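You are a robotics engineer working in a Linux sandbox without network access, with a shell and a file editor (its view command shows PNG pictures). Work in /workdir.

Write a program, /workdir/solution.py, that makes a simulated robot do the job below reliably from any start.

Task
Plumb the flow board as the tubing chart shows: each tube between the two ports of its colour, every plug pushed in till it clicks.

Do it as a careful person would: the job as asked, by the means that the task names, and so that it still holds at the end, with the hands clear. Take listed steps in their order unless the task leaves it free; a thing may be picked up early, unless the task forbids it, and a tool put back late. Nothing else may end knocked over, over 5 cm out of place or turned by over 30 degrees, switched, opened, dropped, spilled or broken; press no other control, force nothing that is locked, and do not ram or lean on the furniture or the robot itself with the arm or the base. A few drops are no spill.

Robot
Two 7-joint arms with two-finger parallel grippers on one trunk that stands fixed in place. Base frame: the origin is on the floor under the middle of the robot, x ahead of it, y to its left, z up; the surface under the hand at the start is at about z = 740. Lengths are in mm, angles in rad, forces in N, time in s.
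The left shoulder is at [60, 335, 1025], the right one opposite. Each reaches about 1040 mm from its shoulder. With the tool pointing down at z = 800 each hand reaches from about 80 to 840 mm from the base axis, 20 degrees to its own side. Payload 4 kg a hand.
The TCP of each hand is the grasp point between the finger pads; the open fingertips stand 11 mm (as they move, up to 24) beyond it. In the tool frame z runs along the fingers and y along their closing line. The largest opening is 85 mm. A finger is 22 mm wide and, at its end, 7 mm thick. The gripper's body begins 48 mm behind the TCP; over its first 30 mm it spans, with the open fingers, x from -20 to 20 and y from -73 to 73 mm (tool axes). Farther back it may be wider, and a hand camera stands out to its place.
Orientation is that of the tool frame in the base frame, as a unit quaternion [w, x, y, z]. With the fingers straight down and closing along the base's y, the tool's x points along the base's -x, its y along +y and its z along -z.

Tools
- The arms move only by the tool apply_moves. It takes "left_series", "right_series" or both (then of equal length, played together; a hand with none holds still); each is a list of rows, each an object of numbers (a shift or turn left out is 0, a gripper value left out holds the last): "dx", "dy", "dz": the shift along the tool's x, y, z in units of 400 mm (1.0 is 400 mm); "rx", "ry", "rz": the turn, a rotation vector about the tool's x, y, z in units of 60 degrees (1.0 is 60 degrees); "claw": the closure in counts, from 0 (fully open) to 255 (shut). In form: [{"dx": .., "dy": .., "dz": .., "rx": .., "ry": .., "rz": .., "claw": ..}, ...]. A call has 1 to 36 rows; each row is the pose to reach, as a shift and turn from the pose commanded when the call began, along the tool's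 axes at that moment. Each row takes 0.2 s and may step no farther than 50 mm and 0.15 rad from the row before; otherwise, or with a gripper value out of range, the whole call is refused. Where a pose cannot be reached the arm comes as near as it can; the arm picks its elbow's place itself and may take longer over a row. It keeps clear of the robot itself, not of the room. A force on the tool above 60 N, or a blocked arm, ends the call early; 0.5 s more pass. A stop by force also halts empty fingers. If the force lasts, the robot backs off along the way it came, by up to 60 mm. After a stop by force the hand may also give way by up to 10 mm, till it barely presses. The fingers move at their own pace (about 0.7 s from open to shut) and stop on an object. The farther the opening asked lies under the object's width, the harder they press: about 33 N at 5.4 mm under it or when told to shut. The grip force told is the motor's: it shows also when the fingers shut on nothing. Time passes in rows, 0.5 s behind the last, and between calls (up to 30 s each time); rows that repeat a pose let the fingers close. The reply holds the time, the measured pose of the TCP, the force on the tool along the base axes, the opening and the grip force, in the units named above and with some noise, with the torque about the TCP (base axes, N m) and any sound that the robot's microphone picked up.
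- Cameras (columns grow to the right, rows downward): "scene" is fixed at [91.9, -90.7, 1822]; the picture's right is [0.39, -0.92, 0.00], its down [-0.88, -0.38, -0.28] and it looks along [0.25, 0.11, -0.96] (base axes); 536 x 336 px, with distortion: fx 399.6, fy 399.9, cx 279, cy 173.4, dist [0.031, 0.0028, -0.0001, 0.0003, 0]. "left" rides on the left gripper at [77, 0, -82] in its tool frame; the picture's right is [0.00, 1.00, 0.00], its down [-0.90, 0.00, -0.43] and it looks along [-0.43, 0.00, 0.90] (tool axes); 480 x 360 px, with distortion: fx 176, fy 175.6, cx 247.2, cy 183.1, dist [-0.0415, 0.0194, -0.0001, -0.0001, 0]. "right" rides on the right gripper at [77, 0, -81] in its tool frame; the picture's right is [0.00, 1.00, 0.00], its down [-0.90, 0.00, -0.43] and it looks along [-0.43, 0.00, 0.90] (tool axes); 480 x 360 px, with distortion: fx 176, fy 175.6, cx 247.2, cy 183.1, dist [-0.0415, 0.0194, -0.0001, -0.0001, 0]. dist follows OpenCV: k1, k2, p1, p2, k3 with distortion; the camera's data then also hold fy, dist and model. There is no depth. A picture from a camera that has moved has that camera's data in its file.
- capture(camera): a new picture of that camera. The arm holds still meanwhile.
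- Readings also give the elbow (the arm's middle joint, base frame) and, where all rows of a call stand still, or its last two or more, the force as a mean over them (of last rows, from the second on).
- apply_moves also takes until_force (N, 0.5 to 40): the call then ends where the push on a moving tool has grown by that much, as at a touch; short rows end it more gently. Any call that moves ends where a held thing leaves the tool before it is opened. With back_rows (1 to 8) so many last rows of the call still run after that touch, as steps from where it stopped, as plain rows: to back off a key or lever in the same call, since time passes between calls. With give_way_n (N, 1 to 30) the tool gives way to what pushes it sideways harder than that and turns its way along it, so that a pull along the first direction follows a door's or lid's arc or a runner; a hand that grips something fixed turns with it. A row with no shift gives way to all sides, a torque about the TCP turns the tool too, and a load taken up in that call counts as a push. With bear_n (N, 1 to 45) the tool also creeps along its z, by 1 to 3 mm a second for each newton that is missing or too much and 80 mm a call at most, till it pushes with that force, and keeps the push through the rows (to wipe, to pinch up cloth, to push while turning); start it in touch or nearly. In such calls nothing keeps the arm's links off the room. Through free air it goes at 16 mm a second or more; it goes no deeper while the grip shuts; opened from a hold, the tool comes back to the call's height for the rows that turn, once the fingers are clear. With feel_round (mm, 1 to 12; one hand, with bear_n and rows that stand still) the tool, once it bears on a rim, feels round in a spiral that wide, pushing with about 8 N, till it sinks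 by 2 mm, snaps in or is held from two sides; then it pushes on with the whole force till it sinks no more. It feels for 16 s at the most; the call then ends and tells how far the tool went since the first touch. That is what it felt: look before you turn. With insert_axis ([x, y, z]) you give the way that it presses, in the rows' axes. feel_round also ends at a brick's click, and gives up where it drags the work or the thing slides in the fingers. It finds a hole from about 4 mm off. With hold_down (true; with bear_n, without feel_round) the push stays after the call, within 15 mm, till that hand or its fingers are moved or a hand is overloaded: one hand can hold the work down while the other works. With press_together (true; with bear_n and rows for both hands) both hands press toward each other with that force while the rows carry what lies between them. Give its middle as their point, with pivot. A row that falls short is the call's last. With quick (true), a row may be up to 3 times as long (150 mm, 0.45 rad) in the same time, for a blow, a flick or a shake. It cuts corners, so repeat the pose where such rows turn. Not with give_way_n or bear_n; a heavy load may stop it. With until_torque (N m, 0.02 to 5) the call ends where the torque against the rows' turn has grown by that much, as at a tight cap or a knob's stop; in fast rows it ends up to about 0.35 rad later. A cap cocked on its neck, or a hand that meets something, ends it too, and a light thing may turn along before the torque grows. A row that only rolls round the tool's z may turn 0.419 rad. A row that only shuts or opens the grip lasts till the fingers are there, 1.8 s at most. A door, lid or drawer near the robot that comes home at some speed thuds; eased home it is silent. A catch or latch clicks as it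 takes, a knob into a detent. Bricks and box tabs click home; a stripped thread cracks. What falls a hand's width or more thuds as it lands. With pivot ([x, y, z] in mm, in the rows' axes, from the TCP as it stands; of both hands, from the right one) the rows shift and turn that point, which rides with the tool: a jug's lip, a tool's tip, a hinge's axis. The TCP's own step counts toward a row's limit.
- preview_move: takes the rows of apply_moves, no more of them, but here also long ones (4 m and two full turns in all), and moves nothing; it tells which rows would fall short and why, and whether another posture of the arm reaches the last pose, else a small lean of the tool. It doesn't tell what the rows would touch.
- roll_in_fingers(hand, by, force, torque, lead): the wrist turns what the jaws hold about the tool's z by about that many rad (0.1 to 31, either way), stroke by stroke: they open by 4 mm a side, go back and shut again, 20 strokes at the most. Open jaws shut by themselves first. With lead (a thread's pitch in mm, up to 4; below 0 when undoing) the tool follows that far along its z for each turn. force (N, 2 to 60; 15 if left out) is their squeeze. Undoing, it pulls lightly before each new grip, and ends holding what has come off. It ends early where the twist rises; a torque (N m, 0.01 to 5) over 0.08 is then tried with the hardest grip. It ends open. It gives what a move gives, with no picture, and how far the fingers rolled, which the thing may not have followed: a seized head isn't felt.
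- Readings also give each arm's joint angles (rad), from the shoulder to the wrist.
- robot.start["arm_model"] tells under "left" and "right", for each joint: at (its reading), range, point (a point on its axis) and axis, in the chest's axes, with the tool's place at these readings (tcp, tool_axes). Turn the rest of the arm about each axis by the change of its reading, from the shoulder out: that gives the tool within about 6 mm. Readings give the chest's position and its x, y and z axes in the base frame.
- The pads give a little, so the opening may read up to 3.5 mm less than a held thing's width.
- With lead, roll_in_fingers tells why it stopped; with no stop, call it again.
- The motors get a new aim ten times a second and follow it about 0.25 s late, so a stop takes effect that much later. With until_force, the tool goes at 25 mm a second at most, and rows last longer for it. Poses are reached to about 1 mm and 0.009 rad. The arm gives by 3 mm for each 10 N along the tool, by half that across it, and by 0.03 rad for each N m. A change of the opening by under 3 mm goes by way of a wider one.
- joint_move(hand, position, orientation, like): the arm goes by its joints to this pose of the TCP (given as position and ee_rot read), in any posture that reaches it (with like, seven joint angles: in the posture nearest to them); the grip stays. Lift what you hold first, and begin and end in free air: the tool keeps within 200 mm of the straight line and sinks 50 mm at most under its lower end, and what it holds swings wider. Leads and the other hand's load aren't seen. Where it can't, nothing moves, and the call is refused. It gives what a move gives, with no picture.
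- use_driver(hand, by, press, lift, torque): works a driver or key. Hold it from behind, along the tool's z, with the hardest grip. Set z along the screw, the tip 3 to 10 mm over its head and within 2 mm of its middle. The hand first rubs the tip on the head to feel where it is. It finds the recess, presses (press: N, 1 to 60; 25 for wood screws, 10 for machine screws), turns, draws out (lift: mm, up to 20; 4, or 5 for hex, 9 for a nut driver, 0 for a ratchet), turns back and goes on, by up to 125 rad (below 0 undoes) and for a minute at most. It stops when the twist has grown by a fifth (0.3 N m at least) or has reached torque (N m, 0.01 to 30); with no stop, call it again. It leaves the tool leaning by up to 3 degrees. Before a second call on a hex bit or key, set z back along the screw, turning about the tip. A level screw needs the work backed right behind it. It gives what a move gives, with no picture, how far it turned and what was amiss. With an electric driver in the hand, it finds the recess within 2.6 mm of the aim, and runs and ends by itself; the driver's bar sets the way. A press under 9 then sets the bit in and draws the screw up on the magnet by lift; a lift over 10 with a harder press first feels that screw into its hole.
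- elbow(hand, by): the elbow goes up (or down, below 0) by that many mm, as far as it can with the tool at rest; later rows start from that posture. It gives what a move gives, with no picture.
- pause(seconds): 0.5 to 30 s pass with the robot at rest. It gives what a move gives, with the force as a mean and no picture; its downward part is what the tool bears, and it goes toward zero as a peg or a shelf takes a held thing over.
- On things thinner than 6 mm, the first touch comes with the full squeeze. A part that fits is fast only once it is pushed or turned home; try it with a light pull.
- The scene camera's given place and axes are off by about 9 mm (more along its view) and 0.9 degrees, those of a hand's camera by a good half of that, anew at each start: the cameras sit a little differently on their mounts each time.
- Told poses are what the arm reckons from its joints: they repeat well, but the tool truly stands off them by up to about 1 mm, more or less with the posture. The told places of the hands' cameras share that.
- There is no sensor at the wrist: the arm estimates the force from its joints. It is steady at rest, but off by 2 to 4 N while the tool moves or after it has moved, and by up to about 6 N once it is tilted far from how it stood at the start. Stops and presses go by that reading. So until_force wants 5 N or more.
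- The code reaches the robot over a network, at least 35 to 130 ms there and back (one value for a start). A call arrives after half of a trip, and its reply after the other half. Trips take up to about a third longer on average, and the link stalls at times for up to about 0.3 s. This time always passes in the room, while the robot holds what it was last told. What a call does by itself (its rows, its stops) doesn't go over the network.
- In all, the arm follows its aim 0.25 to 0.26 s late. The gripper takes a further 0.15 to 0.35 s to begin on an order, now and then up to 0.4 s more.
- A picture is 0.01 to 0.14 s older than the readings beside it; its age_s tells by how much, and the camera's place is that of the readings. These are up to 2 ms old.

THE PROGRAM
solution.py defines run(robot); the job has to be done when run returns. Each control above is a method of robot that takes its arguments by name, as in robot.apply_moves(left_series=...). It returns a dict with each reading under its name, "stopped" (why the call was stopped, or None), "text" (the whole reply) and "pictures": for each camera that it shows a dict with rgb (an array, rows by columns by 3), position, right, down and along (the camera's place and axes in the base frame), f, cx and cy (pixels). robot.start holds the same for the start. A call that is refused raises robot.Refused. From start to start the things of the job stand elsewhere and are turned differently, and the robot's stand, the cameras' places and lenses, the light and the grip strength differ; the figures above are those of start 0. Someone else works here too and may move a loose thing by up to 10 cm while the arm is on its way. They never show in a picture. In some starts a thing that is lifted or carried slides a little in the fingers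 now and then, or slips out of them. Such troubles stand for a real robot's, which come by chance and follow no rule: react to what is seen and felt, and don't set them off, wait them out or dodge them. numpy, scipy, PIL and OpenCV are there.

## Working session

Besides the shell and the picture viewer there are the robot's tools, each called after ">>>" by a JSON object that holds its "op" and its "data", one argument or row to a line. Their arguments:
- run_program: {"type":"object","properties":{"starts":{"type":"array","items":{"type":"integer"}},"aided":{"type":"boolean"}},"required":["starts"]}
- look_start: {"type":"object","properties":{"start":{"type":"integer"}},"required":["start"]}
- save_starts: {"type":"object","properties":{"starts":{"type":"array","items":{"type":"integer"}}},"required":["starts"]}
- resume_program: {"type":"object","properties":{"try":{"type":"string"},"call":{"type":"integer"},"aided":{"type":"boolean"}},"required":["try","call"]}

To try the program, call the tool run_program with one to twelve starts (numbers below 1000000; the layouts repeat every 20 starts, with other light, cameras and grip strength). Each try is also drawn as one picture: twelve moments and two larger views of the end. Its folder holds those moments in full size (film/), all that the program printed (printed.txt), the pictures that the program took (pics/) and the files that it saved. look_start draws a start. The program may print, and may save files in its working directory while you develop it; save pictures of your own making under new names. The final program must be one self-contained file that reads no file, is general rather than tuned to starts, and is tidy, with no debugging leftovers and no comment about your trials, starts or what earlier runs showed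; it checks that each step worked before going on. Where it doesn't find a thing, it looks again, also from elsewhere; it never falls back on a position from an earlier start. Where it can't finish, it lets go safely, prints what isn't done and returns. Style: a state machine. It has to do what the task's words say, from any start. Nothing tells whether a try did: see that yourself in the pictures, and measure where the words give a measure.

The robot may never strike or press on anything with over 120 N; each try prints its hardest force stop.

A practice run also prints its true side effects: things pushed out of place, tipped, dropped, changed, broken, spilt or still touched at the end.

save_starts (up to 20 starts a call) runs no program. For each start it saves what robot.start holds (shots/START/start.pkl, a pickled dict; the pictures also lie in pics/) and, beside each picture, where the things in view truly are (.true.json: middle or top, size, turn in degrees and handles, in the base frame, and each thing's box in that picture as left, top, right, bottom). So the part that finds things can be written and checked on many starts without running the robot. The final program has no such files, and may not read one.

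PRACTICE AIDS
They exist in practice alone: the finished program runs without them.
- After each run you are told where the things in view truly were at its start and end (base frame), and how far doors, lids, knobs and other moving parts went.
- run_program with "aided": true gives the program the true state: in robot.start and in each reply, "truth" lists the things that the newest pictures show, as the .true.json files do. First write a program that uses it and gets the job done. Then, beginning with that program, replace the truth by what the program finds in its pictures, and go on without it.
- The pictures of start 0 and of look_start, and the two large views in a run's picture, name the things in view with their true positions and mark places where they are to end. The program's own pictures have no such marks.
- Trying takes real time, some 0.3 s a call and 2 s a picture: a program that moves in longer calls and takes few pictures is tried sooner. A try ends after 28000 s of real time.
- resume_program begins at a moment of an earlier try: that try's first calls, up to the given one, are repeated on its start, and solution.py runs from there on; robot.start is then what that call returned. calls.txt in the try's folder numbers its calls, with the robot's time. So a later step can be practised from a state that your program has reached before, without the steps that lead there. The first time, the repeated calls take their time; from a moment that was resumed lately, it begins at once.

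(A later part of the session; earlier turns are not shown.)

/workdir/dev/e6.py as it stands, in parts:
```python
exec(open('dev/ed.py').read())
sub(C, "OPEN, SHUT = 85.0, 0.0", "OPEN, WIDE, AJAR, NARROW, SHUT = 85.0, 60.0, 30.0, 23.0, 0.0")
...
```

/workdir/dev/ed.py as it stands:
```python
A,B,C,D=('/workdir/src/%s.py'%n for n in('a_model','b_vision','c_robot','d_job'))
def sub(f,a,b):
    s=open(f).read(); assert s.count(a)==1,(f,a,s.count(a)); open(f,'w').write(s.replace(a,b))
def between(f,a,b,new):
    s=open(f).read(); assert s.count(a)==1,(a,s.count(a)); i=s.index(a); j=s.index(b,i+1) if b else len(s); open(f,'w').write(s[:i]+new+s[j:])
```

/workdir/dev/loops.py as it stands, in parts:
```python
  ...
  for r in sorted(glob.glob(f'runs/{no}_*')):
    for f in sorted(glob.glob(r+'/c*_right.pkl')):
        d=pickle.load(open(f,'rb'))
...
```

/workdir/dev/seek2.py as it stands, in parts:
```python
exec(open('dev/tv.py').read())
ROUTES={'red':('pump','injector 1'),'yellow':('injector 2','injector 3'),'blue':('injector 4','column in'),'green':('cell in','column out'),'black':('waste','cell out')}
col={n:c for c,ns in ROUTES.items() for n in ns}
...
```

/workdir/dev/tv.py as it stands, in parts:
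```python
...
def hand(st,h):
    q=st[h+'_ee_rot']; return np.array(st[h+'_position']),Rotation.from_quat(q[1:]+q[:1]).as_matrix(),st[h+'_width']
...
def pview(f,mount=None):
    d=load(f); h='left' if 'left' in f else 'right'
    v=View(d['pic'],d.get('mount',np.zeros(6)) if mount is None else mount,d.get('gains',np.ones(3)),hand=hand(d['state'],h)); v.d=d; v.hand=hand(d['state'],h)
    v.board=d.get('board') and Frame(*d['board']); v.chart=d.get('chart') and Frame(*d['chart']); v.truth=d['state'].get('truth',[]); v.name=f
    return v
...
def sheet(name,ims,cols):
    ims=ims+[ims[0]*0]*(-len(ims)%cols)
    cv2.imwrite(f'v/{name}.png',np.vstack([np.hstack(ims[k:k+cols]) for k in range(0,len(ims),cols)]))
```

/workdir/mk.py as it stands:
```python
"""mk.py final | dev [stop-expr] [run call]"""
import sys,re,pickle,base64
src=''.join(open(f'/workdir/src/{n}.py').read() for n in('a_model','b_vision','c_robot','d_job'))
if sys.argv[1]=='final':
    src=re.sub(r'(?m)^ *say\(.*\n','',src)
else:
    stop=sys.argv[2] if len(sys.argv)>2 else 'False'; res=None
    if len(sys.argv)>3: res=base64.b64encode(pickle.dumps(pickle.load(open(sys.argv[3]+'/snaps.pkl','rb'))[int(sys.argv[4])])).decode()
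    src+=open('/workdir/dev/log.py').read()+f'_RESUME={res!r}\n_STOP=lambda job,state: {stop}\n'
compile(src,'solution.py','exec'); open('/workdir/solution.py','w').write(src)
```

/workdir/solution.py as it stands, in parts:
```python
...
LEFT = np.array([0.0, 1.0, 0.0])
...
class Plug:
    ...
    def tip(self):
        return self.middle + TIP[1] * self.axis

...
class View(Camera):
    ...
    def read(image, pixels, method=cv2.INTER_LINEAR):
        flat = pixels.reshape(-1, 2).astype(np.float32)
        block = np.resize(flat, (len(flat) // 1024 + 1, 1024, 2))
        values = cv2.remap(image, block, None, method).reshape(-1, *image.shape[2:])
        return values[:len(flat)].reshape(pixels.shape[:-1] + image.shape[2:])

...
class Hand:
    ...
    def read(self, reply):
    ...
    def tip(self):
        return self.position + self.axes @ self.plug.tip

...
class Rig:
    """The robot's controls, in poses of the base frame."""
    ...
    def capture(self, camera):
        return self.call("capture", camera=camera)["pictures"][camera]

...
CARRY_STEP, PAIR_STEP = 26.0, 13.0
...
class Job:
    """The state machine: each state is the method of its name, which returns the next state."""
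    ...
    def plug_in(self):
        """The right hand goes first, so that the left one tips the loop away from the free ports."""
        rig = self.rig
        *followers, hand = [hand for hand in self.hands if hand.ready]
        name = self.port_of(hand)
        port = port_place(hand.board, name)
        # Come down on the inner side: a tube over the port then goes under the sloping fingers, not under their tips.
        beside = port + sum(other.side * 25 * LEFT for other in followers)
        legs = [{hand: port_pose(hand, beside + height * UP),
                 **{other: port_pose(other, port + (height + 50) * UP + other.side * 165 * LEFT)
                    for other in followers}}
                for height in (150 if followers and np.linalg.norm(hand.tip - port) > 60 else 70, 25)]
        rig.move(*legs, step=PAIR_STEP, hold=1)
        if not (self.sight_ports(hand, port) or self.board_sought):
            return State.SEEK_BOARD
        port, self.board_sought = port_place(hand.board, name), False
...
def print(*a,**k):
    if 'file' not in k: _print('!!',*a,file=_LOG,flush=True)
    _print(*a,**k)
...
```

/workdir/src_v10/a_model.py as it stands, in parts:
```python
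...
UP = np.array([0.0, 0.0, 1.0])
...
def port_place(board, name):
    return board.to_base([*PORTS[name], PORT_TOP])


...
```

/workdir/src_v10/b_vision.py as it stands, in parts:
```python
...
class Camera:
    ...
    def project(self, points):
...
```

>>> {"op": "run_program", "data": {
  "starts": [411,412,413,414,415,416,417,418,419,420,421,422]
}}

```text
start 411: the program ran to its end; ended at 620 s after 325 calls; force stops 0; side effects: none; picture: runs/059_start411/film.png
truly, at the start (base frame, mm): red tube middle [403.0, -228.0, 743.0]; red tube plug middle [307.0, -206.0, 747.0], turned 95.0 degrees; red tube plug middle [315.0, -272.0, 747.0], turned 95.0 degrees; yellow tube middle [512.0, -303.0, 743.0]; yellow tube plug middle [511.0, -145.0, 747.0], turned -3.0 degrees; yellow tube plug middle [506.0, -460.0, 747.0], turned -8.0 degrees; blue tube middle [432.0, -382.0, 743.0]; blue tube plug middle [336.0, -359.0, 747.0], turned 95.0 degrees; blue tube plug middle [345.0, -425.0, 747.0], turned 93.0 degrees; green tube middle [456.0, 338.0, 743.0]; green tube plug middle [373.0, 389.0, 747.0], turned 76.0 degrees; green tube plug middle [360.0, 324.0, 747.0], turned 76.0 degrees; black tube middle [379.0, 225.0, 743.0]; black tube plug middle [291.0, 266.0, 747.0], turned 83.0 degrees; black tube plug middle [285.0, 201.0, 747.0], turned 83.0 degrees; flow board middle [365.0, -4.0, 762.0], turned -88.0 degrees
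truly, at the end (base frame, mm): red tube middle [356.0, 123.0, 881.0]; red tube plug middle [392.0, 137.0, 795.0], turned 101.0 degrees; red tube plug middle [330.0, 72.0, 795.0], turned -71.0 degrees; yellow tube middle [334.0, 57.0, 835.0]; yellow tube plug middle [376.0, 73.0, 795.0], turned 54.0 degrees; yellow tube plug middle [378.0, 27.0, 795.0], turned -46.0 degrees; blue tube middle [403.0, 43.0, 809.0]; blue tube plug middle [331.0, 25.0, 796.0], turned 97.0 degrees; blue tube plug middle [426.0, -23.0, 796.0], turned -71.0 degrees; green tube middle [386.0, -149.0, 874.0]; green tube plug middle [352.0, -90.0, 795.0], turned 72.0 degrees; green tube plug middle [429.0, -148.0, 795.0], turned -88.0 degrees; black tube middle [322.0, -112.0, 878.0]; black tube plug middle [298.0, -46.0, 796.0], turned 70.0 degrees; black tube plug middle [354.0, -135.0, 795.0], turned -85.0 degrees; flow board middle [365.0, -4.0, 762.0], turned -88.0 degrees
All tubes are plumbed as the chart shows.

start 412: the program ran to its end; ended at 742 s after 398 calls; force stops 0; side effects: none; picture: runs/059_start412/film.png
truly, at the start (base frame, mm): red tube middle [535.0, -188.0, 743.0]; red tube plug middle [437.0, -179.0, 747.0], turned 103.0 degrees; red tube plug middle [454.0, -243.0, 747.0], turned 103.0 degrees; yellow tube middle [579.0, -250.0, 743.0]; yellow tube plug middle [627.0, -100.0, 747.0], turned -21.0 degrees; yellow tube plug middle [531.0, -401.0, 747.0], turned 156.0 degrees; blue tube middle [636.0, -306.0, 745.0]; blue tube plug middle [550.0, -267.0, 747.0], turned 84.0 degrees; blue tube plug middle [541.0, -321.0, 748.0], turned 169.0 degrees; green tube middle [640.0, 383.0, 743.0]; green tube plug middle [572.0, 453.0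, 747.0], turned 62.0 degrees; green tube plug middle [543.0, 394.0, 747.0], turned 62.0 degrees; black tube middle [520.0, 263.0, 743.0]; black tube plug middle [448.0, 330.0, 747.0], turned 64.0 degrees; black tube plug middle [422.0, 269.0, 747.0], turned 65.0 degrees; flow board middle [479.0, 36.0, 762.0], turned -87.0 degrees
truly, at the end (base frame, mm): red tube middle [511.0, 118.0, 830.0]; red tube plug middle [502.0, 178.0, 795.0], turned 93.0 degrees; red tube plug middle [442.0, 111.0, 796.0], turned -92.0 degrees; yellow tube middle [450.0, 94.0, 807.0]; yellow tube plug middle [489.0, 114.0, 796.0], turned 76.0 degrees; yellow tube plug middle [491.0, 67.0, 795.0], turned -70.0 degrees; blue tube middle [461.0, 28.0, 800.0]; blue tube plug middle [540.0, 19.0, 796.0], turned -137.0 degrees; blue tube plug middle [445.0, 65.0, 795.0], turned 50.0 degrees; green tube middle [476.0, -120.0, 850.0]; green tube plug middle [546.0, -106.0, 795.0], turned -52.0 degrees; green tube plug middle [469.0, -50.0, 795.0], turned 70.0 degrees; black tube middle [414.0, -88.0, 859.0]; black tube plug middle [413.0, -7.0, 795.0], turned 70.0 degrees; black tube plug middle [471.0, -95.0, 795.0], turned -97.0 degrees; flow board middle [479.0, 36.0, 762.0], turned -87.0 degrees
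plug_in (red): the plug didn't click in the port 'injector 1'
plug_in (red): the plug didn't click in the port 'injector 1'
All tubes are plumbed as the chart shows.

start 413: the program ran to its end; ended at 717 s after 386 calls; force stops 0; side effects: none; picture: runs/059_start413/film.png
truly, at the start (base frame, mm): red tube middle [456.0, -226.0, 743.0]; red tube plug middle [359.0, -213.0, 747.0], turned 100.0 degrees; red tube plug middle [373.0, -277.0, 747.0], turned 100.0 degrees; yellow tube middle [531.0, -251.0, 743.0]; yellow tube plug middle [516.0, -94.0, 747.0], turned 2.0 degrees; yellow tube plug middle [545.0, -409.0, 747.0], turned -178.0 degrees; blue tube middle [387.0, -399.0, 743.0]; blue tube plug middle [294.0, -369.0, 747.0], turned 90.0 degrees; blue tube plug middle [296.0, -435.0, 747.0], turned 90.0 degrees; green tube middle [389.0, 347.0, 742.0]; green tube plug middle [302.0, 389.0, 747.0], turned 80.0 degrees; green tube plug middle [292.0, 324.0, 747.0], turned 80.0 degrees; black tube middle [517.0, 313.0, 743.0]; black tube plug middle [420.0, 302.0, 747.0], turned 114.0 degrees; black tube plug middle [449.0, 243.0, 747.0], turned 114.0 degrees; flow board middle [381.0, -6.0, 762.0], turned -93.0 degrees
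truly, at the end (base frame, mm): red tube middle [421.0, 72.0, 829.0]; red tube plug middle [418.0, 132.0, 795.0], turned 93.0 degrees; red tube plug middle [352.0, 72.0, 796.0], turned -88.0 degrees; yellow tube middle [361.0, 55.0, 803.0]; yellow tube plug middle [398.0, 70.0, 795.0], turned 75.0 degrees; yellow tube plug middle [396.0, 24.0, 795.0], turned -67.0 degrees; blue tube middle [423.0, 39.0, 809.0]; blue tube plug middle [350.0, 26.0, 795.0], turned 95.0 degrees; blue tube plug middle [440.0, -29.0, 795.0], turned -71.0 degrees; green tube middle [389.0, -153.0, 874.0]; green tube plug middle [362.0, -91.0, 795.0], turned 71.0 degrees; green tube plug middle [434.0, -154.0, 795.0], turned -86.0 degrees; black tube middle [288.0, -119.0, 836.0]; black tube plug middle [360.0, -135.0, 795.0], turned -53.0 degrees; black tube plug middle [311.0, -43.0, 795.0], turned 70.0 degrees; flow board middle [381.0, -6.0, 762.0], turned -93.0 degrees
plug_in (red): the plug didn't click in the port 'injector 1'
plug_in (red): the plug didn't click in the port 'injector 1'
All tubes are plumbed as the chart shows.

start 414: the program ran to its end; ended at 1152 s after 520 calls; force stops 0; side effects: none; picture: runs/059_start414/film.png
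truly, at the start (base frame, mm): red tube middle [329.0, -315.0, 742.0]; red tube plug middle [243.0, -271.0, 747.0], turned 83.0 degrees; red tube plug middle [235.0, -336.0, 747.0], turned 83.0 degrees; yellow tube middle [497.0, -268.0, 743.0]; yellow tube plug middle [491.0, -110.0, 747.0], turned -3.0 degrees; yellow tube plug middle [504.0, -426.0, 747.0], turned -89.0 degrees; blue tube middle [491.0, -329.0, 744.0]; blue tube plug middle [397.0, -304.0, 747.0], turned -92.0 degrees; blue tube plug middle [402.0, -370.0, 747.0], turned -72.0 degrees; green tube middle [426.0, 362.0, 743.0]; green tube plug middle [328.0, 365.0, 747.0], turned 106.0 degrees; green tube plug middle [348.0, 302.0, 747.0], turned 106.0 degrees; black tube middle [400.0, 224.0, 743.0]; black tube plug middle [306.0, 249.0, 747.0], turned 93.0 degrees; black tube plug middle [311.0, 183.0, 747.0], turned 93.0 degrees; flow board middle [360.0, -62.0, 762.0], turned -91.0 degrees
truly, at the end (base frame, mm): red tube middle [368.0, 65.0, 879.0]; red tube plug middle [394.0, 77.0, 795.0], turned 91.0 degrees; red tube plug middle [329.0, 16.0, 795.0], turned -71.0 degrees; yellow tube middle [338.0, -24.0, 806.0]; yellow tube plug middle [375.0, -32.0, 796.0], turned -131.0 degrees; yellow tube plug middle [375.0, 14.0, 796.0], turned 40.0 degrees; blue tube middle [388.0, -19.0, 807.0]; blue tube plug middle [328.0, -31.0, 795.0], turned 43.0 degrees; blue tube plug middle [420.0, -84.0, 795.0], turned -69.0 degrees; green tube middle [348.0, -217.0, 856.0]; green tube plug middle [417.0, -209.0, 795.0], turned -46.0 degrees; green tube plug middle [343.0, -147.0, 795.0], turned 70.0 degrees; black tube middle [292.0, -180.0, 864.0]; black tube plug middle [291.0, -101.0, 796.0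], turned 70.0 degrees; black tube plug middle [342.0, -192.0, 795.0], turned -93.0 degrees; flow board middle [360.0, -62.0, 762.0], turned -91.0 degrees
plug_in (blue): the plug slipped from the left hand
pick_up (yellow): no plug of this tube can be got at
pick_up (yellow): no plug of this tube can be got at
catch (yellow): the plug slipped from the right hand
All tubes are plumbed as the chart shows.

start 415: the program ran to its end; ended at 795 s after 413 calls; force stops 0; side effects: none; picture: runs/059_start415/film.png
truly, at the start (base frame, mm): red tube middle [397.0, -241.0, 743.0]; red tube plug middle [317.0, -185.0, 747.0], turned 73.0 degrees; red tube plug middle [300.0, -248.0, 747.0], turned 73.0 degrees; yellow tube middle [477.0, -224.0, 743.0]; yellow tube plug middle [469.0, -67.0, 747.0], turned 0.0 degrees; yellow tube plug middle [486.0, -382.0, 747.0], turned 180.0 degrees; blue tube middle [339.0, -398.0, 743.0]; blue tube plug middle [271.0, -328.0, 747.0], turned 62.0 degrees; blue tube plug middle [242.0, -387.0, 747.0], turned 62.0 degrees; green tube middle [421.0, 352.0, 743.0]; green tube plug middle [361.0, 429.0, 747.0], turned 56.0 degrees; green tube plug middle [326.0, 373.0, 747.0], turned 56.0 degrees; black tube middle [342.0, 295.0, 743.0]; black tube plug middle [253.0, 335.0, 747.0], turned 83.0 degrees; black tube plug middle [247.0, 270.0, 747.0], turned 83.0 degrees; tubing chart middle [674.0, 48.0, 873.0], turned -104.0 degrees
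truly, at the end (base frame, mm): red tube middle [361.0, 132.0, 824.0]; red tube plug middle [359.0, 190.0, 795.0], turned 90.0 degrees; red tube plug middle [293.0, 130.0, 795.0], turned -71.0 degrees; yellow tube middle [301.0, 114.0, 802.0]; yellow tube plug middle [339.0, 128.0, 795.0], turned 83.0 degrees; yellow tube plug middle [336.0, 82.0, 795.0], turned -71.0 degrees; blue tube middle [357.0, 85.0, 805.0]; blue tube plug middle [289.0, 84.0, 796.0], turned 97.0 degrees; blue tube plug middle [380.0, 28.0, 795.0], turned -7.0 degrees; green tube middle [327.0, -96.0, 872.0]; green tube plug middle [301.0, -32.0, 795.0], turned 71.0 degrees; green tube plug middle [373.0, -97.0, 795.0], turned -96.0 degrees; black tube middle [263.0, -54.0, 876.0]; black tube plug middle [251.0, 16.0, 795.0], turned 71.0 degrees; black tube plug middle [299.0, -77.0, 795.0], turned -104.0 degrees; flow board middle [321.0, 52.0, 762.0], turned -93.0 degrees
plug_in (red): the plug didn't click in the port 'injector 1'
plug_in (red): the plug didn't click in the port 'injector 1'
All tubes are plumbed as the chart shows.

start 416: the program ran to its end; ended at 831 s after 441 calls; force stops 0; side effects: none; picture: runs/059_start416/film.png
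truly, at the start (base frame, mm): red tube middle [517.0, -343.0, 743.0]; red tube plug middle [420.0, -350.0, 747.0], turned 111.0 degrees; red tube plug middle [446.0, -410.0, 747.0], turned 111.0 degrees; yellow tube middle [620.0, -378.0, 743.0]; yellow tube plug middle [593.0, -223.0, 747.0], turned 7.0 degrees; yellow tube plug middle [648.0, -534.0, 747.0], turned -173.0 degrees; blue tube middle [481.0, -487.0, 743.0]; blue tube plug middle [383.0, -482.0, 747.0], turned 105.0 degrees; blue tube plug middle [402.0, -546.0, 747.0], turned 105.0 degrees; green tube middle [508.0, 294.0, 743.0]; green tube plug middle [411.0, 284.0, 747.0], turned 113.0 degrees; green tube plug middle [439.0, 224.0, 747.0], turned 113.0 degrees; black tube middle [444.0, 95.0, 743.0]; black tube plug middle [387.0, 174.0, 747.0], turned 52.0 degrees; black tube plug middle [350.0, 120.0, 747.0], turned 57.0 degrees; flow board middle [455.0, -110.0, 763.0], turned -93.0 degrees
truly, at the end (base frame, mm): red tube middle [478.0, 14.0, 813.0]; red tube plug middle [491.0, 28.0, 795.0], turned 77.0 degrees; red tube plug middle [426.0, -32.0, 796.0], turned 35.0 degrees; yellow tube middle [443.0, -44.0, 815.0]; yellow tube plug middle [472.0, -34.0, 795.0], turned 78.0 degrees; yellow tube plug middle [469.0, -80.0, 796.0], turned -69.0 degrees; blue tube middle [495.0, -65.0, 811.0]; blue tube plug middle [423.0, -78.0, 795.0], turned 95.0 degrees; blue tube plug middle [514.0, -133.0, 795.0], turned -70.0 degrees; green tube middle [466.0, -255.0, 874.0]; green tube plug middle [436.0, -195.0, 795.0], turned 69.0 degrees; green tube plug middle [509.0, -258.0, 795.0], turned -89.0 degrees; black tube middle [458.0, -184.0, 836.0]; black tube plug middle [386.0, -147.0,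 795.0], turned 64.0 degrees; black tube plug middle [435.0, -240.0, 796.0], turned -116.0 degrees; flow board middle [455.0, -110.0, 762.0], turned -93.0 degrees
plug_in (black): the plug didn't click in the port 'waste'
plug_in (black): the plug didn't click in the port 'waste'
All tubes are plumbed as the chart shows.

start 417: the program ran to its end; ended at 774 s after 390 calls; force stops 0; side effects: none; picture: runs/059_start417/film.png
truly, at the start (base frame, mm): red tube middle [496.0, -171.0, 744.0]; red tube plug middle [398.0, -163.0, 747.0], turned 105.0 degrees; red tube plug middle [415.0, -227.0, 747.0], turned 105.0 degrees; yellow tube middle [517.0, -213.0, 743.0]; yellow tube plug middle [521.0, -55.0, 747.0], turned 81.0 degrees; yellow tube plug middle [513.0, -371.0, 747.0], turned 176.0 degrees; blue tube middle [398.0, -337.0, 743.0]; blue tube plug middle [301.0, -329.0, 747.0], turned 103.0 degrees; blue tube plug middle [318.0, -392.0, 747.0], turned 103.0 degrees; green tube middle [472.0, 435.0, 743.0]; green tube plug middle [375.0, 450.0, 747.0], turned 99.0 degrees; green tube plug middle [388.0, 385.0, 747.0], turned 99.0 degrees; black tube middle [529.0, 323.0, 743.0]; black tube plug middle [433.0, 343.0, 747.0], turned 96.0 degrees; black tube plug middle [442.0, 278.0, 747.0], turned 96.0 degrees; flow board middle [391.0, 50.0, 762.0], turned -88.0 degrees
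truly, at the end (base frame, mm): red tube middle [344.0, 184.0, 815.0]; red tube plug middle [415.0, 190.0, 796.0], turned -134.0 degrees; red tube plug middle [354.0, 125.0, 795.0], turned 116.0 degrees; yellow tube middle [366.0, 136.0, 815.0]; yellow tube plug middle [400.0, 127.0, 795.0], turned 27.0 degrees; yellow tube plug middle [402.0, 81.0, 796.0], turned -24.0 degrees; blue tube middle [428.0, 98.0, 807.0]; blue tube plug middle [356.0, 79.0, 795.0], turned 100.0 degrees; blue tube plug middle [451.0, 32.0, 795.0], turned -71.0 degrees; green tube middle [416.0, -92.0, 875.0]; green tube plug middle [379.0, -36.0, 796.0], turned 71.0 degrees; green tube plug middle [457.0, -93.0, 795.0], turned -82.0 degrees; black tube middle [347.0, -59.0, 877.0]; black tube plug middle [324.0, 7.0, 795.0], turned 72.0 degrees; black tube plug middle [381.0, -81.0, 795.0], turned -92.0 degrees; tubing chart middle [709.0, -76.0, 873.0], turned -79.0 degrees
plug_in (red): the plug didn't click in the port 'injector 1'
plug_in (red): the plug didn't click in the port 'injector 1'
All tubes are plumbed as the chart shows.

start 418: the program ran to its end; ended at 634 s after 345 calls; force stops 0; side effects: none; picture: runs/059_start418/film.png
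truly, at the start (base frame, mm): red tube middle [495.0, -244.0, 745.0]; red tube plug middle [399.0, -225.0, 747.0], turned 98.0 degrees; red tube plug middle [409.0, -291.0, 747.0], turned 100.0 degrees; yellow tube middle [523.0, -237.0, 743.0]; yellow tube plug middle [538.0, -80.0, 747.0], turned -8.0 degrees; yellow tube plug middle [507.0, -394.0, 747.0], turned -6.0 degrees; blue tube middle [454.0, -367.0, 742.0]; blue tube plug middle [362.0, -340.0, 747.0], turned 94.0 degrees; blue tube plug middle [368.0, -405.0, 747.0], turned 95.0 degrees; green tube middle [417.0, 403.0, 743.0]; green tube plug middle [323.0, 430.0, 747.0], turned 91.0 degrees; green tube plug middle [327.0, 364.0, 747.0], turned 91.0 degrees; black tube middle [484.0, 310.0, 743.0]; black tube plug middle [391.0, 280.0, 747.0], turned 125.0 degrees; black tube plug middle [431.0, 227.0, 747.0], turned 126.0 degrees; flow board middle [390.0, 3.0, 762.0], turned -92.0 degrees
truly, at the end (base frame, mm): red tube middle [426.0, 93.0, 812.0]; red tube plug middle [424.0, 142.0, 795.0], turned 90.0 degrees; red tube plug middle [360.0, 81.0, 795.0], turned -24.0 degrees; yellow tube middle [376.0, 74.0, 814.0]; yellow tube plug middle [406.0, 80.0, 796.0], turned 53.0 degrees; yellow tube plug middle [404.0, 34.0, 795.0], turned -46.0 degrees; blue tube middle [433.0, 42.0, 807.0]; blue tube plug middle [358.0, 35.0, 795.0], turned 64.0 degrees; blue tube plug middle [450.0, -18.0, 795.0], turned -71.0 degrees; green tube middle [403.0, -143.0, 873.0]; green tube plug middle [373.0, -81.0, 796.0], turned 71.0 degrees; green tube plug middle [446.0, -144.0, 795.0], turned -92.0 degrees; black tube middle [352.0, -95.0, 879.0]; black tube plug middle [321.0, -35.0, 796.0], turned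 70.0 degrees; black tube plug middle [372.0, -126.0, 795.0], turned -74.0 degrees; flow board middle [390.0, 3.0, 762.0], turned -92.0 degrees
All tubes are plumbed as the chart shows.

start 419: the program ran to its end; ended at 672 s after 354 calls; force stops 0; side effects: none; picture: runs/059_start419/film.png
truly, at the start (base frame, mm): red tube middle [458.0, -204.0, 743.0]; red tube plug middle [365.0, -174.0, 747.0], turned 90.0 degrees; red tube plug middle [367.0, -240.0, 747.0], turned 90.0 degrees; yellow tube middle [604.0, -213.0, 743.0]; yellow tube plug middle [585.0, -56.0, 747.0], turned 4.0 degrees; yellow tube plug middle [623.0, -370.0, 747.0], turned -177.0 degrees; blue tube middle [543.0, -341.0, 743.0]; blue tube plug middle [456.0, -296.0, 747.0], turned 80.0 degrees; blue tube plug middle [447.0, -361.0, 747.0], turned 80.0 degrees; green tube middle [562.0, 393.0, 743.0]; green tube plug middle [496.0, 465.0, 747.0], turned 60.0 degrees; green tube plug middle [465.0, 407.0, 747.0], turned 60.0 degrees; black tube middle [450.0, 306.0, 743.0]; black tube plug middle [361.0, 344.0, 747.0], turned 85.0 degrees; black tube plug middle [357.0, 278.0, 747.0], turned 85.0 degrees; tubing chart middle [748.0, -77.0, 873.0], turned -101.0 degrees
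truly, at the end (base frame, mm): red tube middle [455.0, 179.0, 879.0]; red tube plug middle [486.0, 191.0, 795.0], turned 95.0 degrees; red tube plug middle [424.0, 128.0, 795.0], turned -70.0 degrees; yellow tube middle [458.0, 57.0, 827.0]; yellow tube plug middle [471.0, 127.0, 797.0], turned 73.0 degrees; yellow tube plug middle [470.0, 82.0, 796.0], turned -76.0 degrees; blue tube middle [485.0, 95.0, 808.0]; blue tube plug middle [424.0, 81.0, 795.0], turned 88.0 degrees; blue tube plug middle [518.0, 31.0, 795.0], turned -69.0 degrees; green tube middle [448.0, -105.0, 849.0]; green tube plug middle [519.0, -94.0, 795.0], turned -51.0 degrees; green tube plug middle [444.0, -35.0, 795.0], turned 70.0 degrees; black tube middle [388.0, -73.0, 858.0]; black tube plug middle [390.0, 10.0, 796.0], turned 71.0 degrees; black tube plug middle [444.0, -80.0, 795.0], turned -98.0 degrees; tubing chart middle [748.0, -77.0, 873.0], turned -101.0 degrees
All tubes are plumbed as the chart shows.

start 420: the program ran to its end; ended at 633 s after 347 calls; force stops 0; side effects: none; picture: runs/059_start420/film.png
truly, at the start (base frame, mm): red tube middle [447.0, -254.0, 743.0]; red tube plug middle [358.0, -200.0, 747.0], turned 69.0 degrees; red tube plug middle [364.0, -245.0, 747.0], turned 137.0 degrees; yellow tube middle [515.0, -215.0, 743.0]; yellow tube plug middle [484.0, -60.0, 747.0], turned 8.0 degrees; yellow tube plug middle [546.0, -370.0, 747.0], turned -172.0 degrees; blue tube middle [442.0, -314.0, 743.0]; blue tube plug middle [344.0, -321.0, 747.0], turned 111.0 degrees; blue tube plug middle [369.0, -378.0, 747.0], turned 109.0 degrees; green tube middle [370.0, 415.0, 743.0]; green tube plug middle [282.0, 458.0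, 747.0], turned 82.0 degrees; green tube plug middle [275.0, 392.0, 747.0], turned 82.0 degrees; black tube middle [392.0, 268.0, 743.0]; black tube plug middle [318.0, 332.0, 747.0], turned 66.0 degrees; black tube plug middle [294.0, 271.0, 747.0], turned 67.0 degrees; tubing chart middle [682.0, 28.0, 873.0], turned -102.0 degrees
truly, at the end (base frame, mm): red tube middle [287.0, 184.0, 830.0]; red tube plug middle [298.0, 118.0, 796.0], turned -71.0 degrees; red tube plug middle [361.0, 181.0, 795.0], turned 52.0 degrees; yellow tube middle [293.0, 97.0, 829.0]; yellow tube plug middle [343.0, 117.0, 795.0], turned 84.0 degrees; yellow tube plug middle [343.0, 72.0, 795.0], turned -70.0 degrees; blue tube middle [368.0, 89.0, 813.0]; blue tube plug middle [298.0, 72.0, 795.0], turned 105.0 degrees; blue tube plug middle [390.0, 20.0, 795.0], turned -70.0 degrees; green tube middle [343.0, -107.0, 872.0]; green tube plug middle [315.0, -44.0, 795.0], turned 71.0 degrees; green tube plug middle [390.0, -105.0, 795.0], turned -95.0 degrees; black tube middle [276.0, -70.0, 875.0]; black tube plug middle [262.0, 1.0, 795.0], turned 71.0 degrees; black tube plug middle [315.0, -89.0, 795.0], turned -76.0 degrees; flow board middle [330.0, 41.0, 762.0], turned -90.0 degrees
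All tubes are plumbed as the chart shows.

start 421: the program ran to its end; ended at 630 s after 343 calls; force stops 0; side effects: none; picture: runs/059_start421/film.png
truly, at the start (base frame, mm): red tube middle [532.0, -277.0, 744.0]; red tube plug middle [441.0, -242.0, 747.0], turned -94.0 degrees; red tube plug middle [439.0, -306.0, 747.0], turned -75.0 degrees; yellow tube middle [577.0, -278.0, 744.0]; yellow tube plug middle [537.0, -125.0, 747.0], turned 15.0 degrees; yellow tube plug middle [610.0, -432.0, 747.0], turned -167.0 degrees; blue tube middle [392.0, -321.0, 742.0]; blue tube plug middle [291.0, -295.0, 747.0], turned 118.0 degrees; blue tube plug middle [328.0, -350.0, 747.0], turned 122.0 degrees; green tube middle [417.0, 403.0, 743.0]; green tube plug middle [324.0, 433.0, 747.0], turned 90.0 degrees; green tube plug middle [326.0, 367.0, 747.0], turned 90.0 degrees; black tube middle [505.0, 244.0, 743.0]; black tube plug middle [414.0, 280.0, 747.0], turned 86.0 degrees; black tube plug middle [413.0, 214.0, 747.0], turned 86.0 degrees; flow board middle [392.0, -3.0, 762.0], turned -89.0 degrees
truly, at the end (base frame, mm): red tube middle [387.0, 126.0, 880.0]; red tube plug middle [420.0, 138.0, 795.0], turned 95.0 degrees; red tube plug middle [358.0, 73.0, 795.0], turned -70.0 degrees; yellow tube middle [356.0, 62.0, 823.0]; yellow tube plug middle [404.0, 74.0, 795.0], turned 79.0 degrees; yellow tube plug middle [405.0, 28.0, 795.0], turned -69.0 degrees; blue tube middle [430.0, 19.0, 802.0]; blue tube plug middle [358.0, 27.0, 795.0], turned 5.0 degrees; blue tube plug middle [452.0, -22.0, 796.0], turned -70.0 degrees; green tube middle [381.0, -159.0, 820.0]; green tube plug middle [454.0, -147.0, 795.0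], turned -47.0 degrees; green tube plug middle [378.0, -88.0, 796.0], turned 70.0 degrees; black tube middle [382.0, -72.0, 801.0]; black tube plug middle [325.0, -45.0, 795.0], turned 21.0 degrees; black tube plug middle [379.0, -133.0, 795.0], turned -92.0 degrees; flow board middle [392.0, -3.0, 762.0], turned -89.0 degrees
All tubes are plumbed as the chart shows.

start 422: the program ran to its end; ended at 677 s after 360 calls; force stops 0; side effects: none; picture: runs/059_start422/film.png
truly, at the start (base frame, mm): red tube middle [559.0, -309.0, 744.0]; red tube plug middle [463.0, -290.0, 747.0], turned 98.0 degrees; red tube plug middle [473.0, -355.0, 747.0], turned 103.0 degrees; yellow tube middle [576.0, -371.0, 743.0]; yellow tube plug middle [573.0, -213.0, 747.0], turned 89.0 degrees; yellow tube plug middle [579.0, -529.0, 747.0], turned 178.0 degrees; blue tube middle [479.0, -414.0, 743.0]; blue tube plug middle [392.0, -371.0, 747.0], turned 81.0 degrees; blue tube plug middle [384.0, -436.0, 747.0], turned 81.0 degrees; green tube middle [555.0, 361.0, 743.0]; green tube plug middle [458.0, 367.0, 747.0], turned 104.0 degrees; green tube plug middle [476.0, 304.0, 747.0], turned 104.0 degrees; black tube middle [524.0, 244.0, 743.0]; black tube plug middle [427.0, 255.0, 747.0], turned 101.0 degrees; black tube plug middle [442.0, 191.0, 747.0], turned 101.0 degrees; flow board middle [439.0, -67.0, 762.0], turned -94.0 degrees
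truly, at the end (base frame, mm): red tube middle [417.0, 74.0, 801.0]; red tube plug middle [478.0, 71.0, 795.0], turned -110.0 degrees; red tube plug middle [411.0, 12.0, 795.0], turned -2.0 degrees; yellow tube middle [424.0, 3.0, 824.0]; yellow tube plug middle [457.0, 10.0, 796.0], turned 76.0 degrees; yellow tube plug middle [454.0, -37.0, 796.0], turned -69.0 degrees; blue tube middle [481.0, -24.0, 808.0]; blue tube plug middle [408.0, -34.0, 795.0], turned 91.0 degrees; blue tube plug middle [498.0, -90.0, 795.0], turned -70.0 degrees; green tube middle [446.0, -213.0, 873.0]; green tube plug middle [419.0, -150.0, 795.0], turned 70.0 degrees; green tube plug middle [490.0, -215.0, 795.0], turned -93.0 degrees; black tube middle [387.0, -169.0, 878.0]; black tube plug middle [369.0, -102.0, 795.0], turned 70.0 degrees; black tube plug middle [416.0, -195.0, 795.0], turned -89.0 degrees; tubing chart middle [726.0, -170.0, 873.0], turned -93.0 degrees
plug_in (red): the plug didn't click in the port 'injector 1'
All tubes are plumbed as the chart shows.
```

```bash
cd /workdir; python mk.py final; cp solution.py final_v11.py; rm -rf src_v11; cp -r src src_v11; cat > dev/inj1.py <<'E'
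exec(open('dev/tv.py').read())
ims=[]
for run in sys.argv[1:]:
    L=open(f'runs/{run}/log.txt').read().split('\n')
    i0=next(i for i,l in enumerate(L) if l.startswith('== PLUG_IN red'))
    caps=[l.split()[-1] for l in L[i0:] if 'capture' in l and 'right' in l][:4]
    for c in caps:
        v=pview(f'runs/{run}/{c}.pkl')
        im=v.d['pic']['rgb'][::-1,::-1,::-1][60:260,130:350]; im=cv2.resize(im,None,fx=1.6,fy=1.6,interpolation=cv2.INTER_CUBIC); im=(255*(im/255)**0.7).astype(np.uint8); cv2.putText(im,run[9:]+c,(4,14),0,0.5,(0,0,255)); ims.append(im)
    ims+= [0*ims[0]]*(4-len(caps))
sheet('a',ims,4)
E
python dev/inj1.py 059_start412 059_start413 059_start415 059_start417; for s in 412 413 415 417 422; do echo $s; awk '/== PLUG_IN red/{f=1} f' runs/059_start$s/log.txt | grep "^==\|# pushed\|# felt\|# above\|^!!" | head -14 | cut -c1-60 | tr '\n' '|' | sed 's/  */ /g'; echo; done
```

```text
412
== PLUG_IN red after call 303| # above [-0.37 0.69 2.89]| # pushed [-0.24 0.99 -0.24] 0| # felt [ 1.07 -0.48 -5.13]| # pushed [ 1.34 -0.51 -7.08] 0|!! plug_in (red): the plug didn't click in the port 'injecto|== RECOVER red after call 320|== PLUG_IN red after call 320| # above [-0.5 0.19 3.01]| # pushed [ 0.46 0.45 -8. ] 0| # felt [-0.33 2.75 -8.6 ]| # pushed [-0.4 2.45 -8.85] 0|!! plug_in (red): the plug didn't click in the port 'injecto|== RECOVER red after call 340|
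413
== PLUG_IN red after call 292| # above [ 0.12 -0.16 3.24]| # pushed [-0.7 1.74 -8.33] 0| # felt [-1.14 2.66 -9.7 ]| # pushed [ -1.73 4.13 -10.89] 0|!! plug_in (red): the plug didn't click in the port 'injecto|== RECOVER red after call 312|== PLUG_IN red after call 312| # above [ 0.6 -0.37 3.64]| # pushed [ -0.7 1.36 -10.79] 0| # felt [ 0.09 -0.59 -8.49]| # pushed [ 0.16 -0.27 -9.89] 0|!! plug_in (red): the plug didn't click in the port 'injecto|== RECOVER red after call 333|
415
== PLUG_IN red after call 318| # above [0.63 0.4 3.06]| # pushed [ 0.19 1.84 -9.11] 0| # felt [ -0.14 1.16 -10.11]| # pushed [ -0.49 3.27 -11.16] 0|!! plug_in (red): the plug didn't click in the port 'injecto|== RECOVER red after call 339|== PLUG_IN red after call 339| # above [-0.32 0.03 3.47]| # pushed [ 0.14 0.96 -10.77] 0| # felt [ -0.65 3.21 -10.48]| # pushed [ -0.66 3.38 -11.14] 0|!! plug_in (red): the plug didn't click in the port 'injecto|== RECOVER red after call 360|
417
== PLUG_IN red after call 292| # above [ 0.59 -0.35 2.54]| # pushed [ 0.37 0.41 -7.99] 0| # felt [-1.32 3.31 -8.24]| # pushed [-1.17 3.5 -8.55] 0|!! plug_in (red): the plug didn't click in the port 'injecto|== RECOVER red after call 312|== PLUG_IN red after call 312| # above [0.08 0.25 3.19]| # pushed [-0.43 1.57 -8.55] 0| # felt [-1.49 3.8 -8.76]| # pushed [-1.51 3.77 -9.33] 0|!! plug_in (red): the plug didn't click in the port 'injecto|== RECOVER red after call 332|
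422
== PLUG_IN red after call 305| # above [-0.01 -0.73 2.95]| # pushed [ 0.16 0.31 -7.9 ] 0| # felt [ 0. 0.35 -6.93]| # pushed [-0.13 0.2 -7.66] 0|!! plug_in (red): the plug didn't click in the port 'injecto|== RECOVER red after call 325|== PLUG_IN red after call 325| # above [-0.36 -0.69 3.62]| # pushed [-0.2 0.23 -9.32] 1|== PLUG_IN red after call 339| # above [0.23 0.23 3.43]| # pushed [ -0.7 0.02 -10.31] 1|== CHOOSE_TUBE red after call 352|
```

View /workdir/v/a.png

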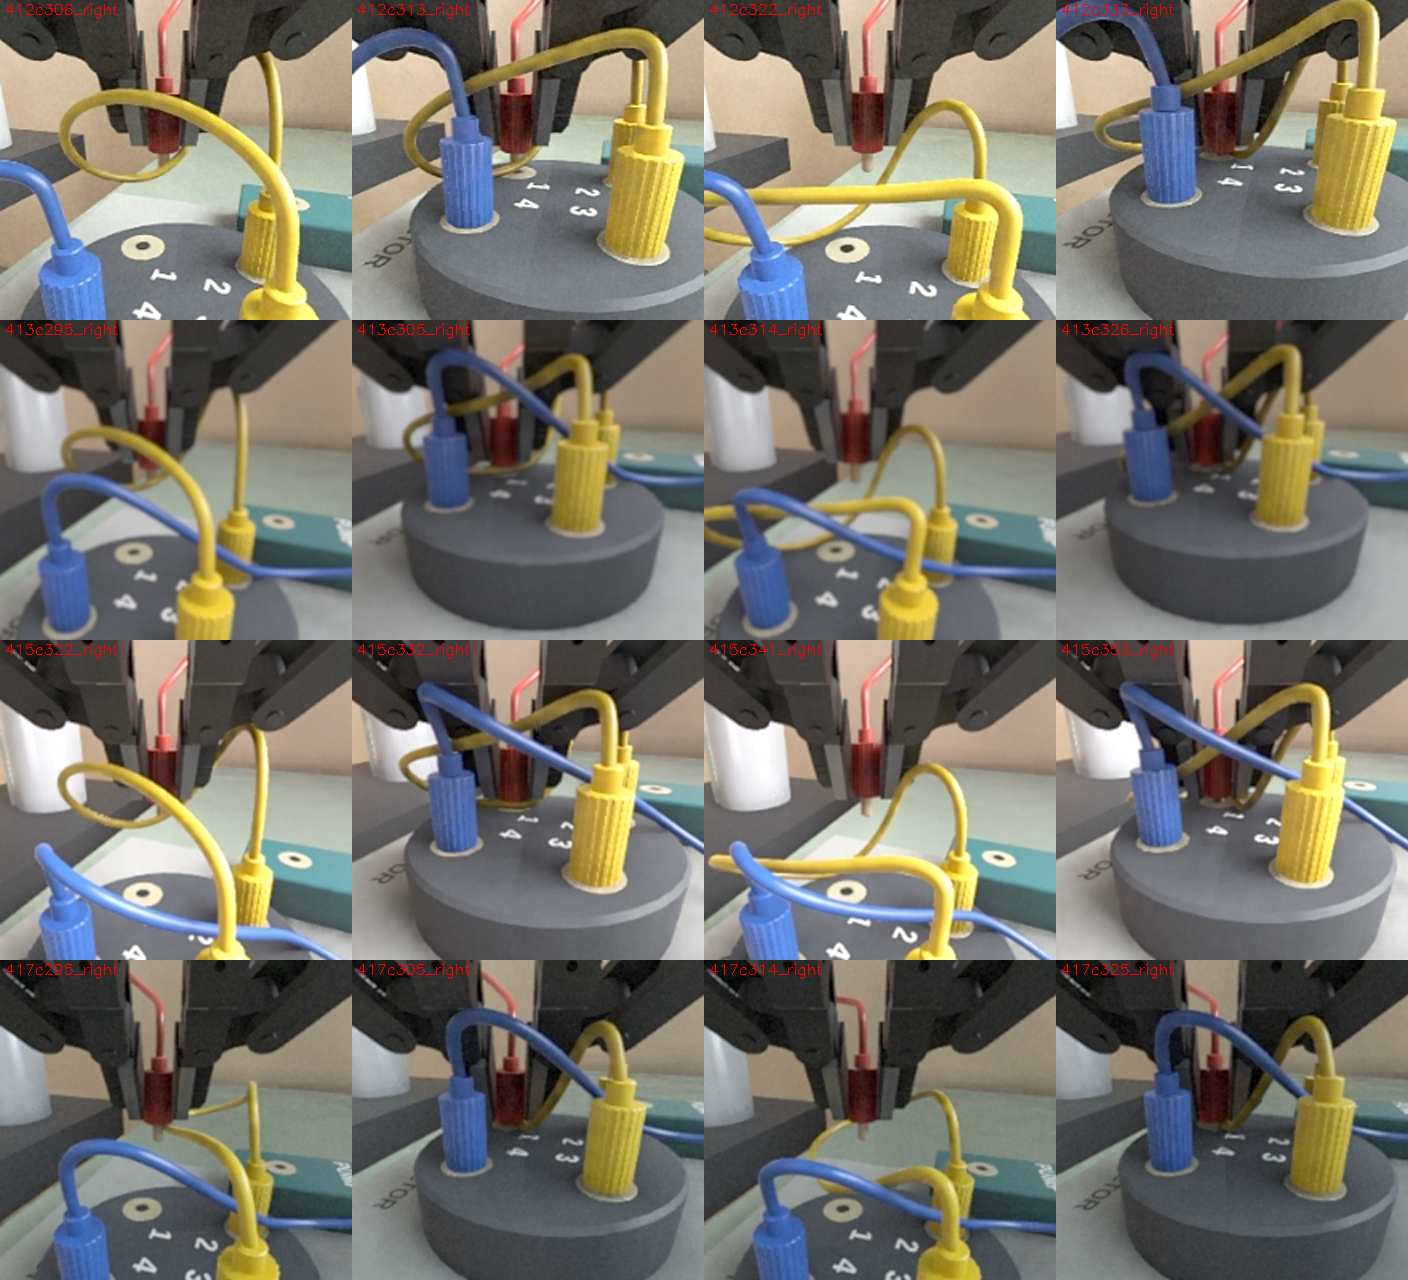

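```bash
cd /workdir && for r in 030 031 033 034 035 036 037 038 044 048 058 059; do n=$(ls -d runs/${r}_* | wc -l); a=$(grep -c "injector 1'" runs/${r}_*/printed.txt | sed 's/.*://' | tr '\n' ' '); echo "$r n=$n: $a"; done; cat > dev/loopv.py <<'E'
exec(open('dev/tv.py').read())
ims=[]
for run in sys.argv[1:]:
    L=open(f'runs/{run}/log.txt').read().split('\n')
    i0=next(i for i,l in enumerate(L) if l.startswith('== PICK_UP red'))
    caps=[l.split()[-1] for l in L[i0:] if 'capture' in l][:2]
    n=open(f'runs/{run}/printed.txt').read().count("injector 1'")
    for c in caps:
        v=pview(f'runs/{run}/{c}.pkl')
        p=v.project(port_place(v.board,'injector 2')/2+port_place(v.board,'injector 4')/2+45*UP); sc=2.0; r=60
        M=np.array([[sc,0,(r-p[0])*sc],[0,sc,(r-p[1])*sc]])
        im=cv2.warpAffine(np.clip(v.rgb*170/np.percentile(v.rgb,80),0,255).astype(np.uint8)[...,::-1].copy(),M,(int(2*r*sc),int(2*r*sc)),flags=cv2.INTER_CUBIC)[::-1,::-1].copy()
        cv2.putText(im,f'{run[9:]} {c[5]} n={n}',(4,14),0,0.5,(0,0,255)); ims.append(im)
sheet('a',ims,6)
E
python dev/loopv.py $(cd runs; ls -d 059_*) 058_start337 058_start409 058_start410
```

```text
030 n=10: 0 0 0 0 0 2 0 0 0 0 
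031 n=12: 0 0 1 0 0 0 0 0 0 0 1 0 
033 n=12: 0 0 0 0 0 0 0 0 0 0 0 0 
034 n=1: 0 
035 n=12: 2 0 0 0 0 0 0 0 0 0 0 0 
036 n=10: 0 2 0 0 0 0 0 1 0 0 
037 n=1: 0 
038 n=1: 0 
044 n=12: 0 2 0 0 0 0 2 0 0 0 0 0 
048 n=10: 0 1 0 0 0 0 2 0 0 0 
058 n=12: 1 0 0 0 0 0 0 0 0 0 1 0 
059 n=12: 0 2 2 0 2 0 2 0 0 0 0 1 
```

View /workdir/v/a.png

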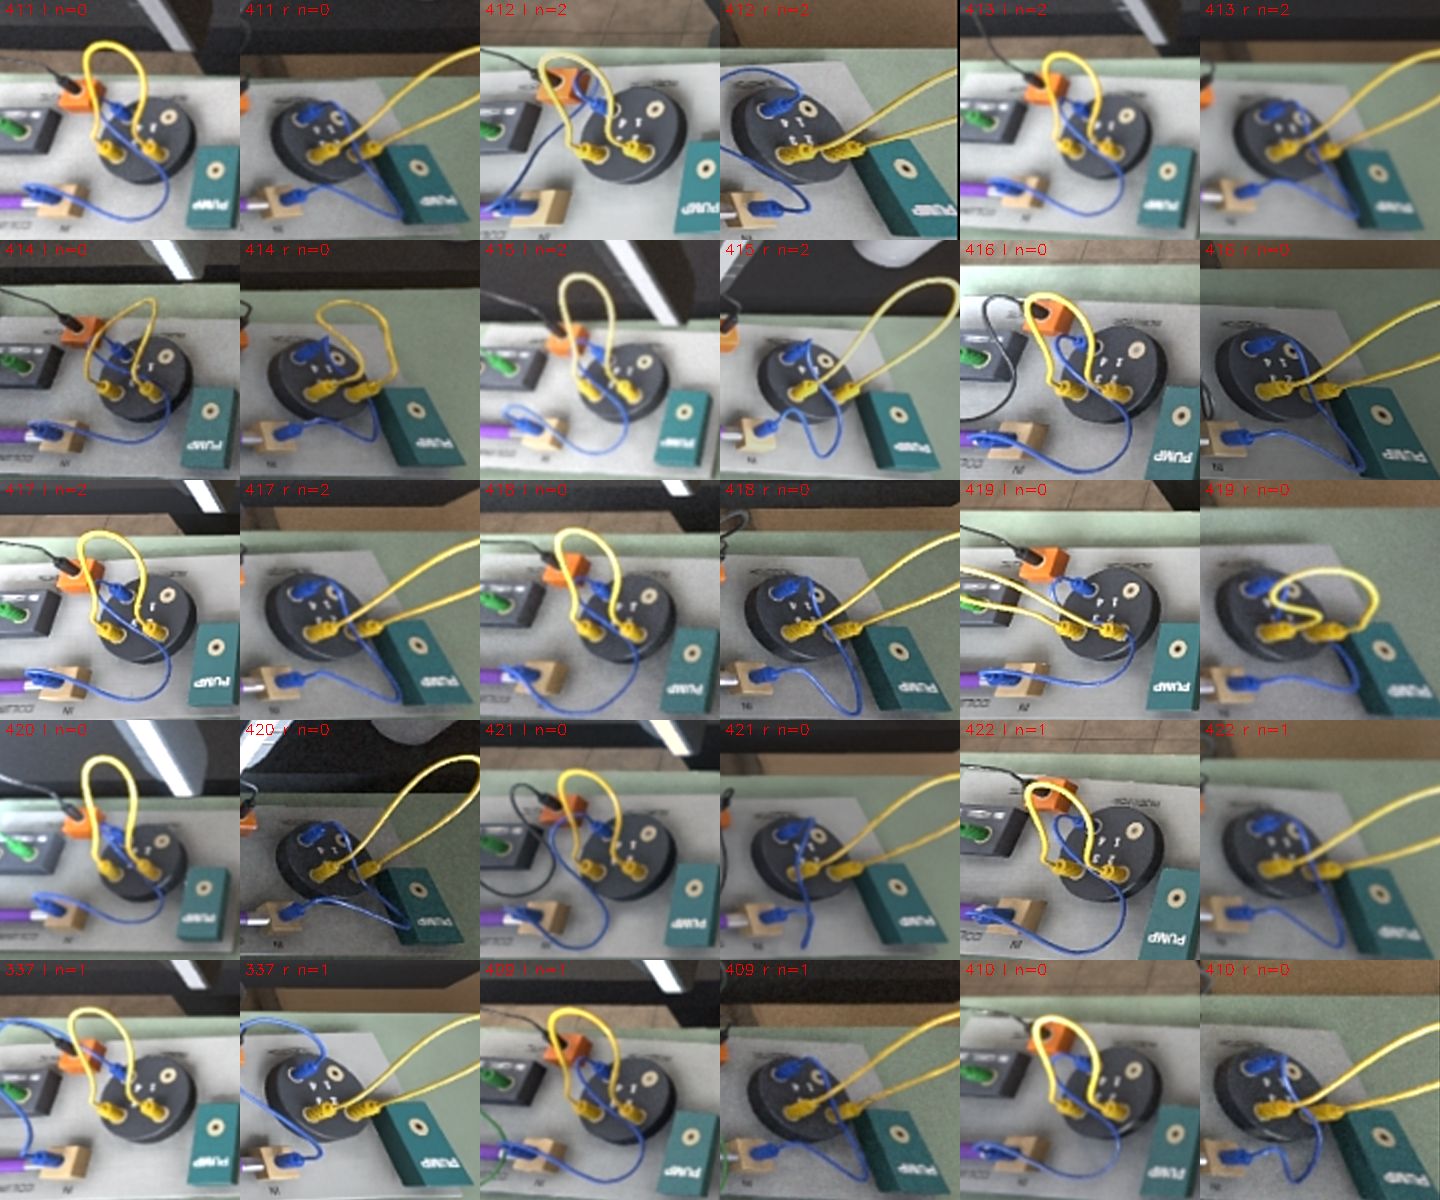

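```bash
cd /workdir && grep -c "# snag" runs/05[89]*/log.txt | grep -v ":0"; cat > /tmp/e.py <<'E'
exec(open('dev/ed.py').read())
sub(D,"other.side * 25 * LEFT for other in followers","other.side * 55 * LEFT for other in followers")
E
python /tmp/e.py; cat > dev/pr.sh <<'E'
#!/bin/bash
# pr.sh run call : build a dev program that stops after one PLUG_IN, with pictures on the way down
cd /workdir; python mk.py dev "_N[0]>$2" runs/$1 $2
cat >> solution.py <<'F'
_mv=Rig.move
def _move(self,*legs,**k):
    if len(legs)>=2 and k.get('step')==PAIR_STEP:
        global ROWS_PER_CALL
        ROWS_PER_CALL=3; ch=Rig.check_holds
        def c(s,w,stop):
            ch(s,w,stop)
            if s.hands[1].tip[2]<945: s.capture('right')
        Rig.check_holds=c
        try: return _mv(self,*legs,**k)
        finally: ROWS_PER_CALL=22; Rig.check_holds=ch
    return _mv(self,*legs,**k)
Rig.move=_move
_pr=Job.press
def _press(self,*a):
    _pr(self,*a); self.rig.capture('right')
Job.press=_press
F
E
chmod +x dev/pr.sh; dev/pr.sh 059_start413 292; cat > dev/prv.py <<'E'
exec(open('dev/tv.py').read())
run=sorted(glob.glob('runs/*'))[-1]; ims=[]
for f in sorted(glob.glob(run+'/c*_right.pkl'))[-10:]:
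    v=pview(f)
    im=v.d['pic']['rgb'][::-1,::-1,::-1][40:340,90:390]; im=(255*(im/255)**0.7).astype(np.uint8); cv2.putText(im,f[-14:-10]+str((v.hand[0]-port_place(v.board,'injector 1')).round()),(4,14),0,0.5,(0,0,255)); ims.append(im)
sheet('a',ims,5)
print(*[l for l in open(run+'/log.txt') if l.startswith(('   # pushed','!!','   # snag'))])
E
```

```text
runs/058_start400/log.txt:2
runs/059_start415/log.txt:1
```

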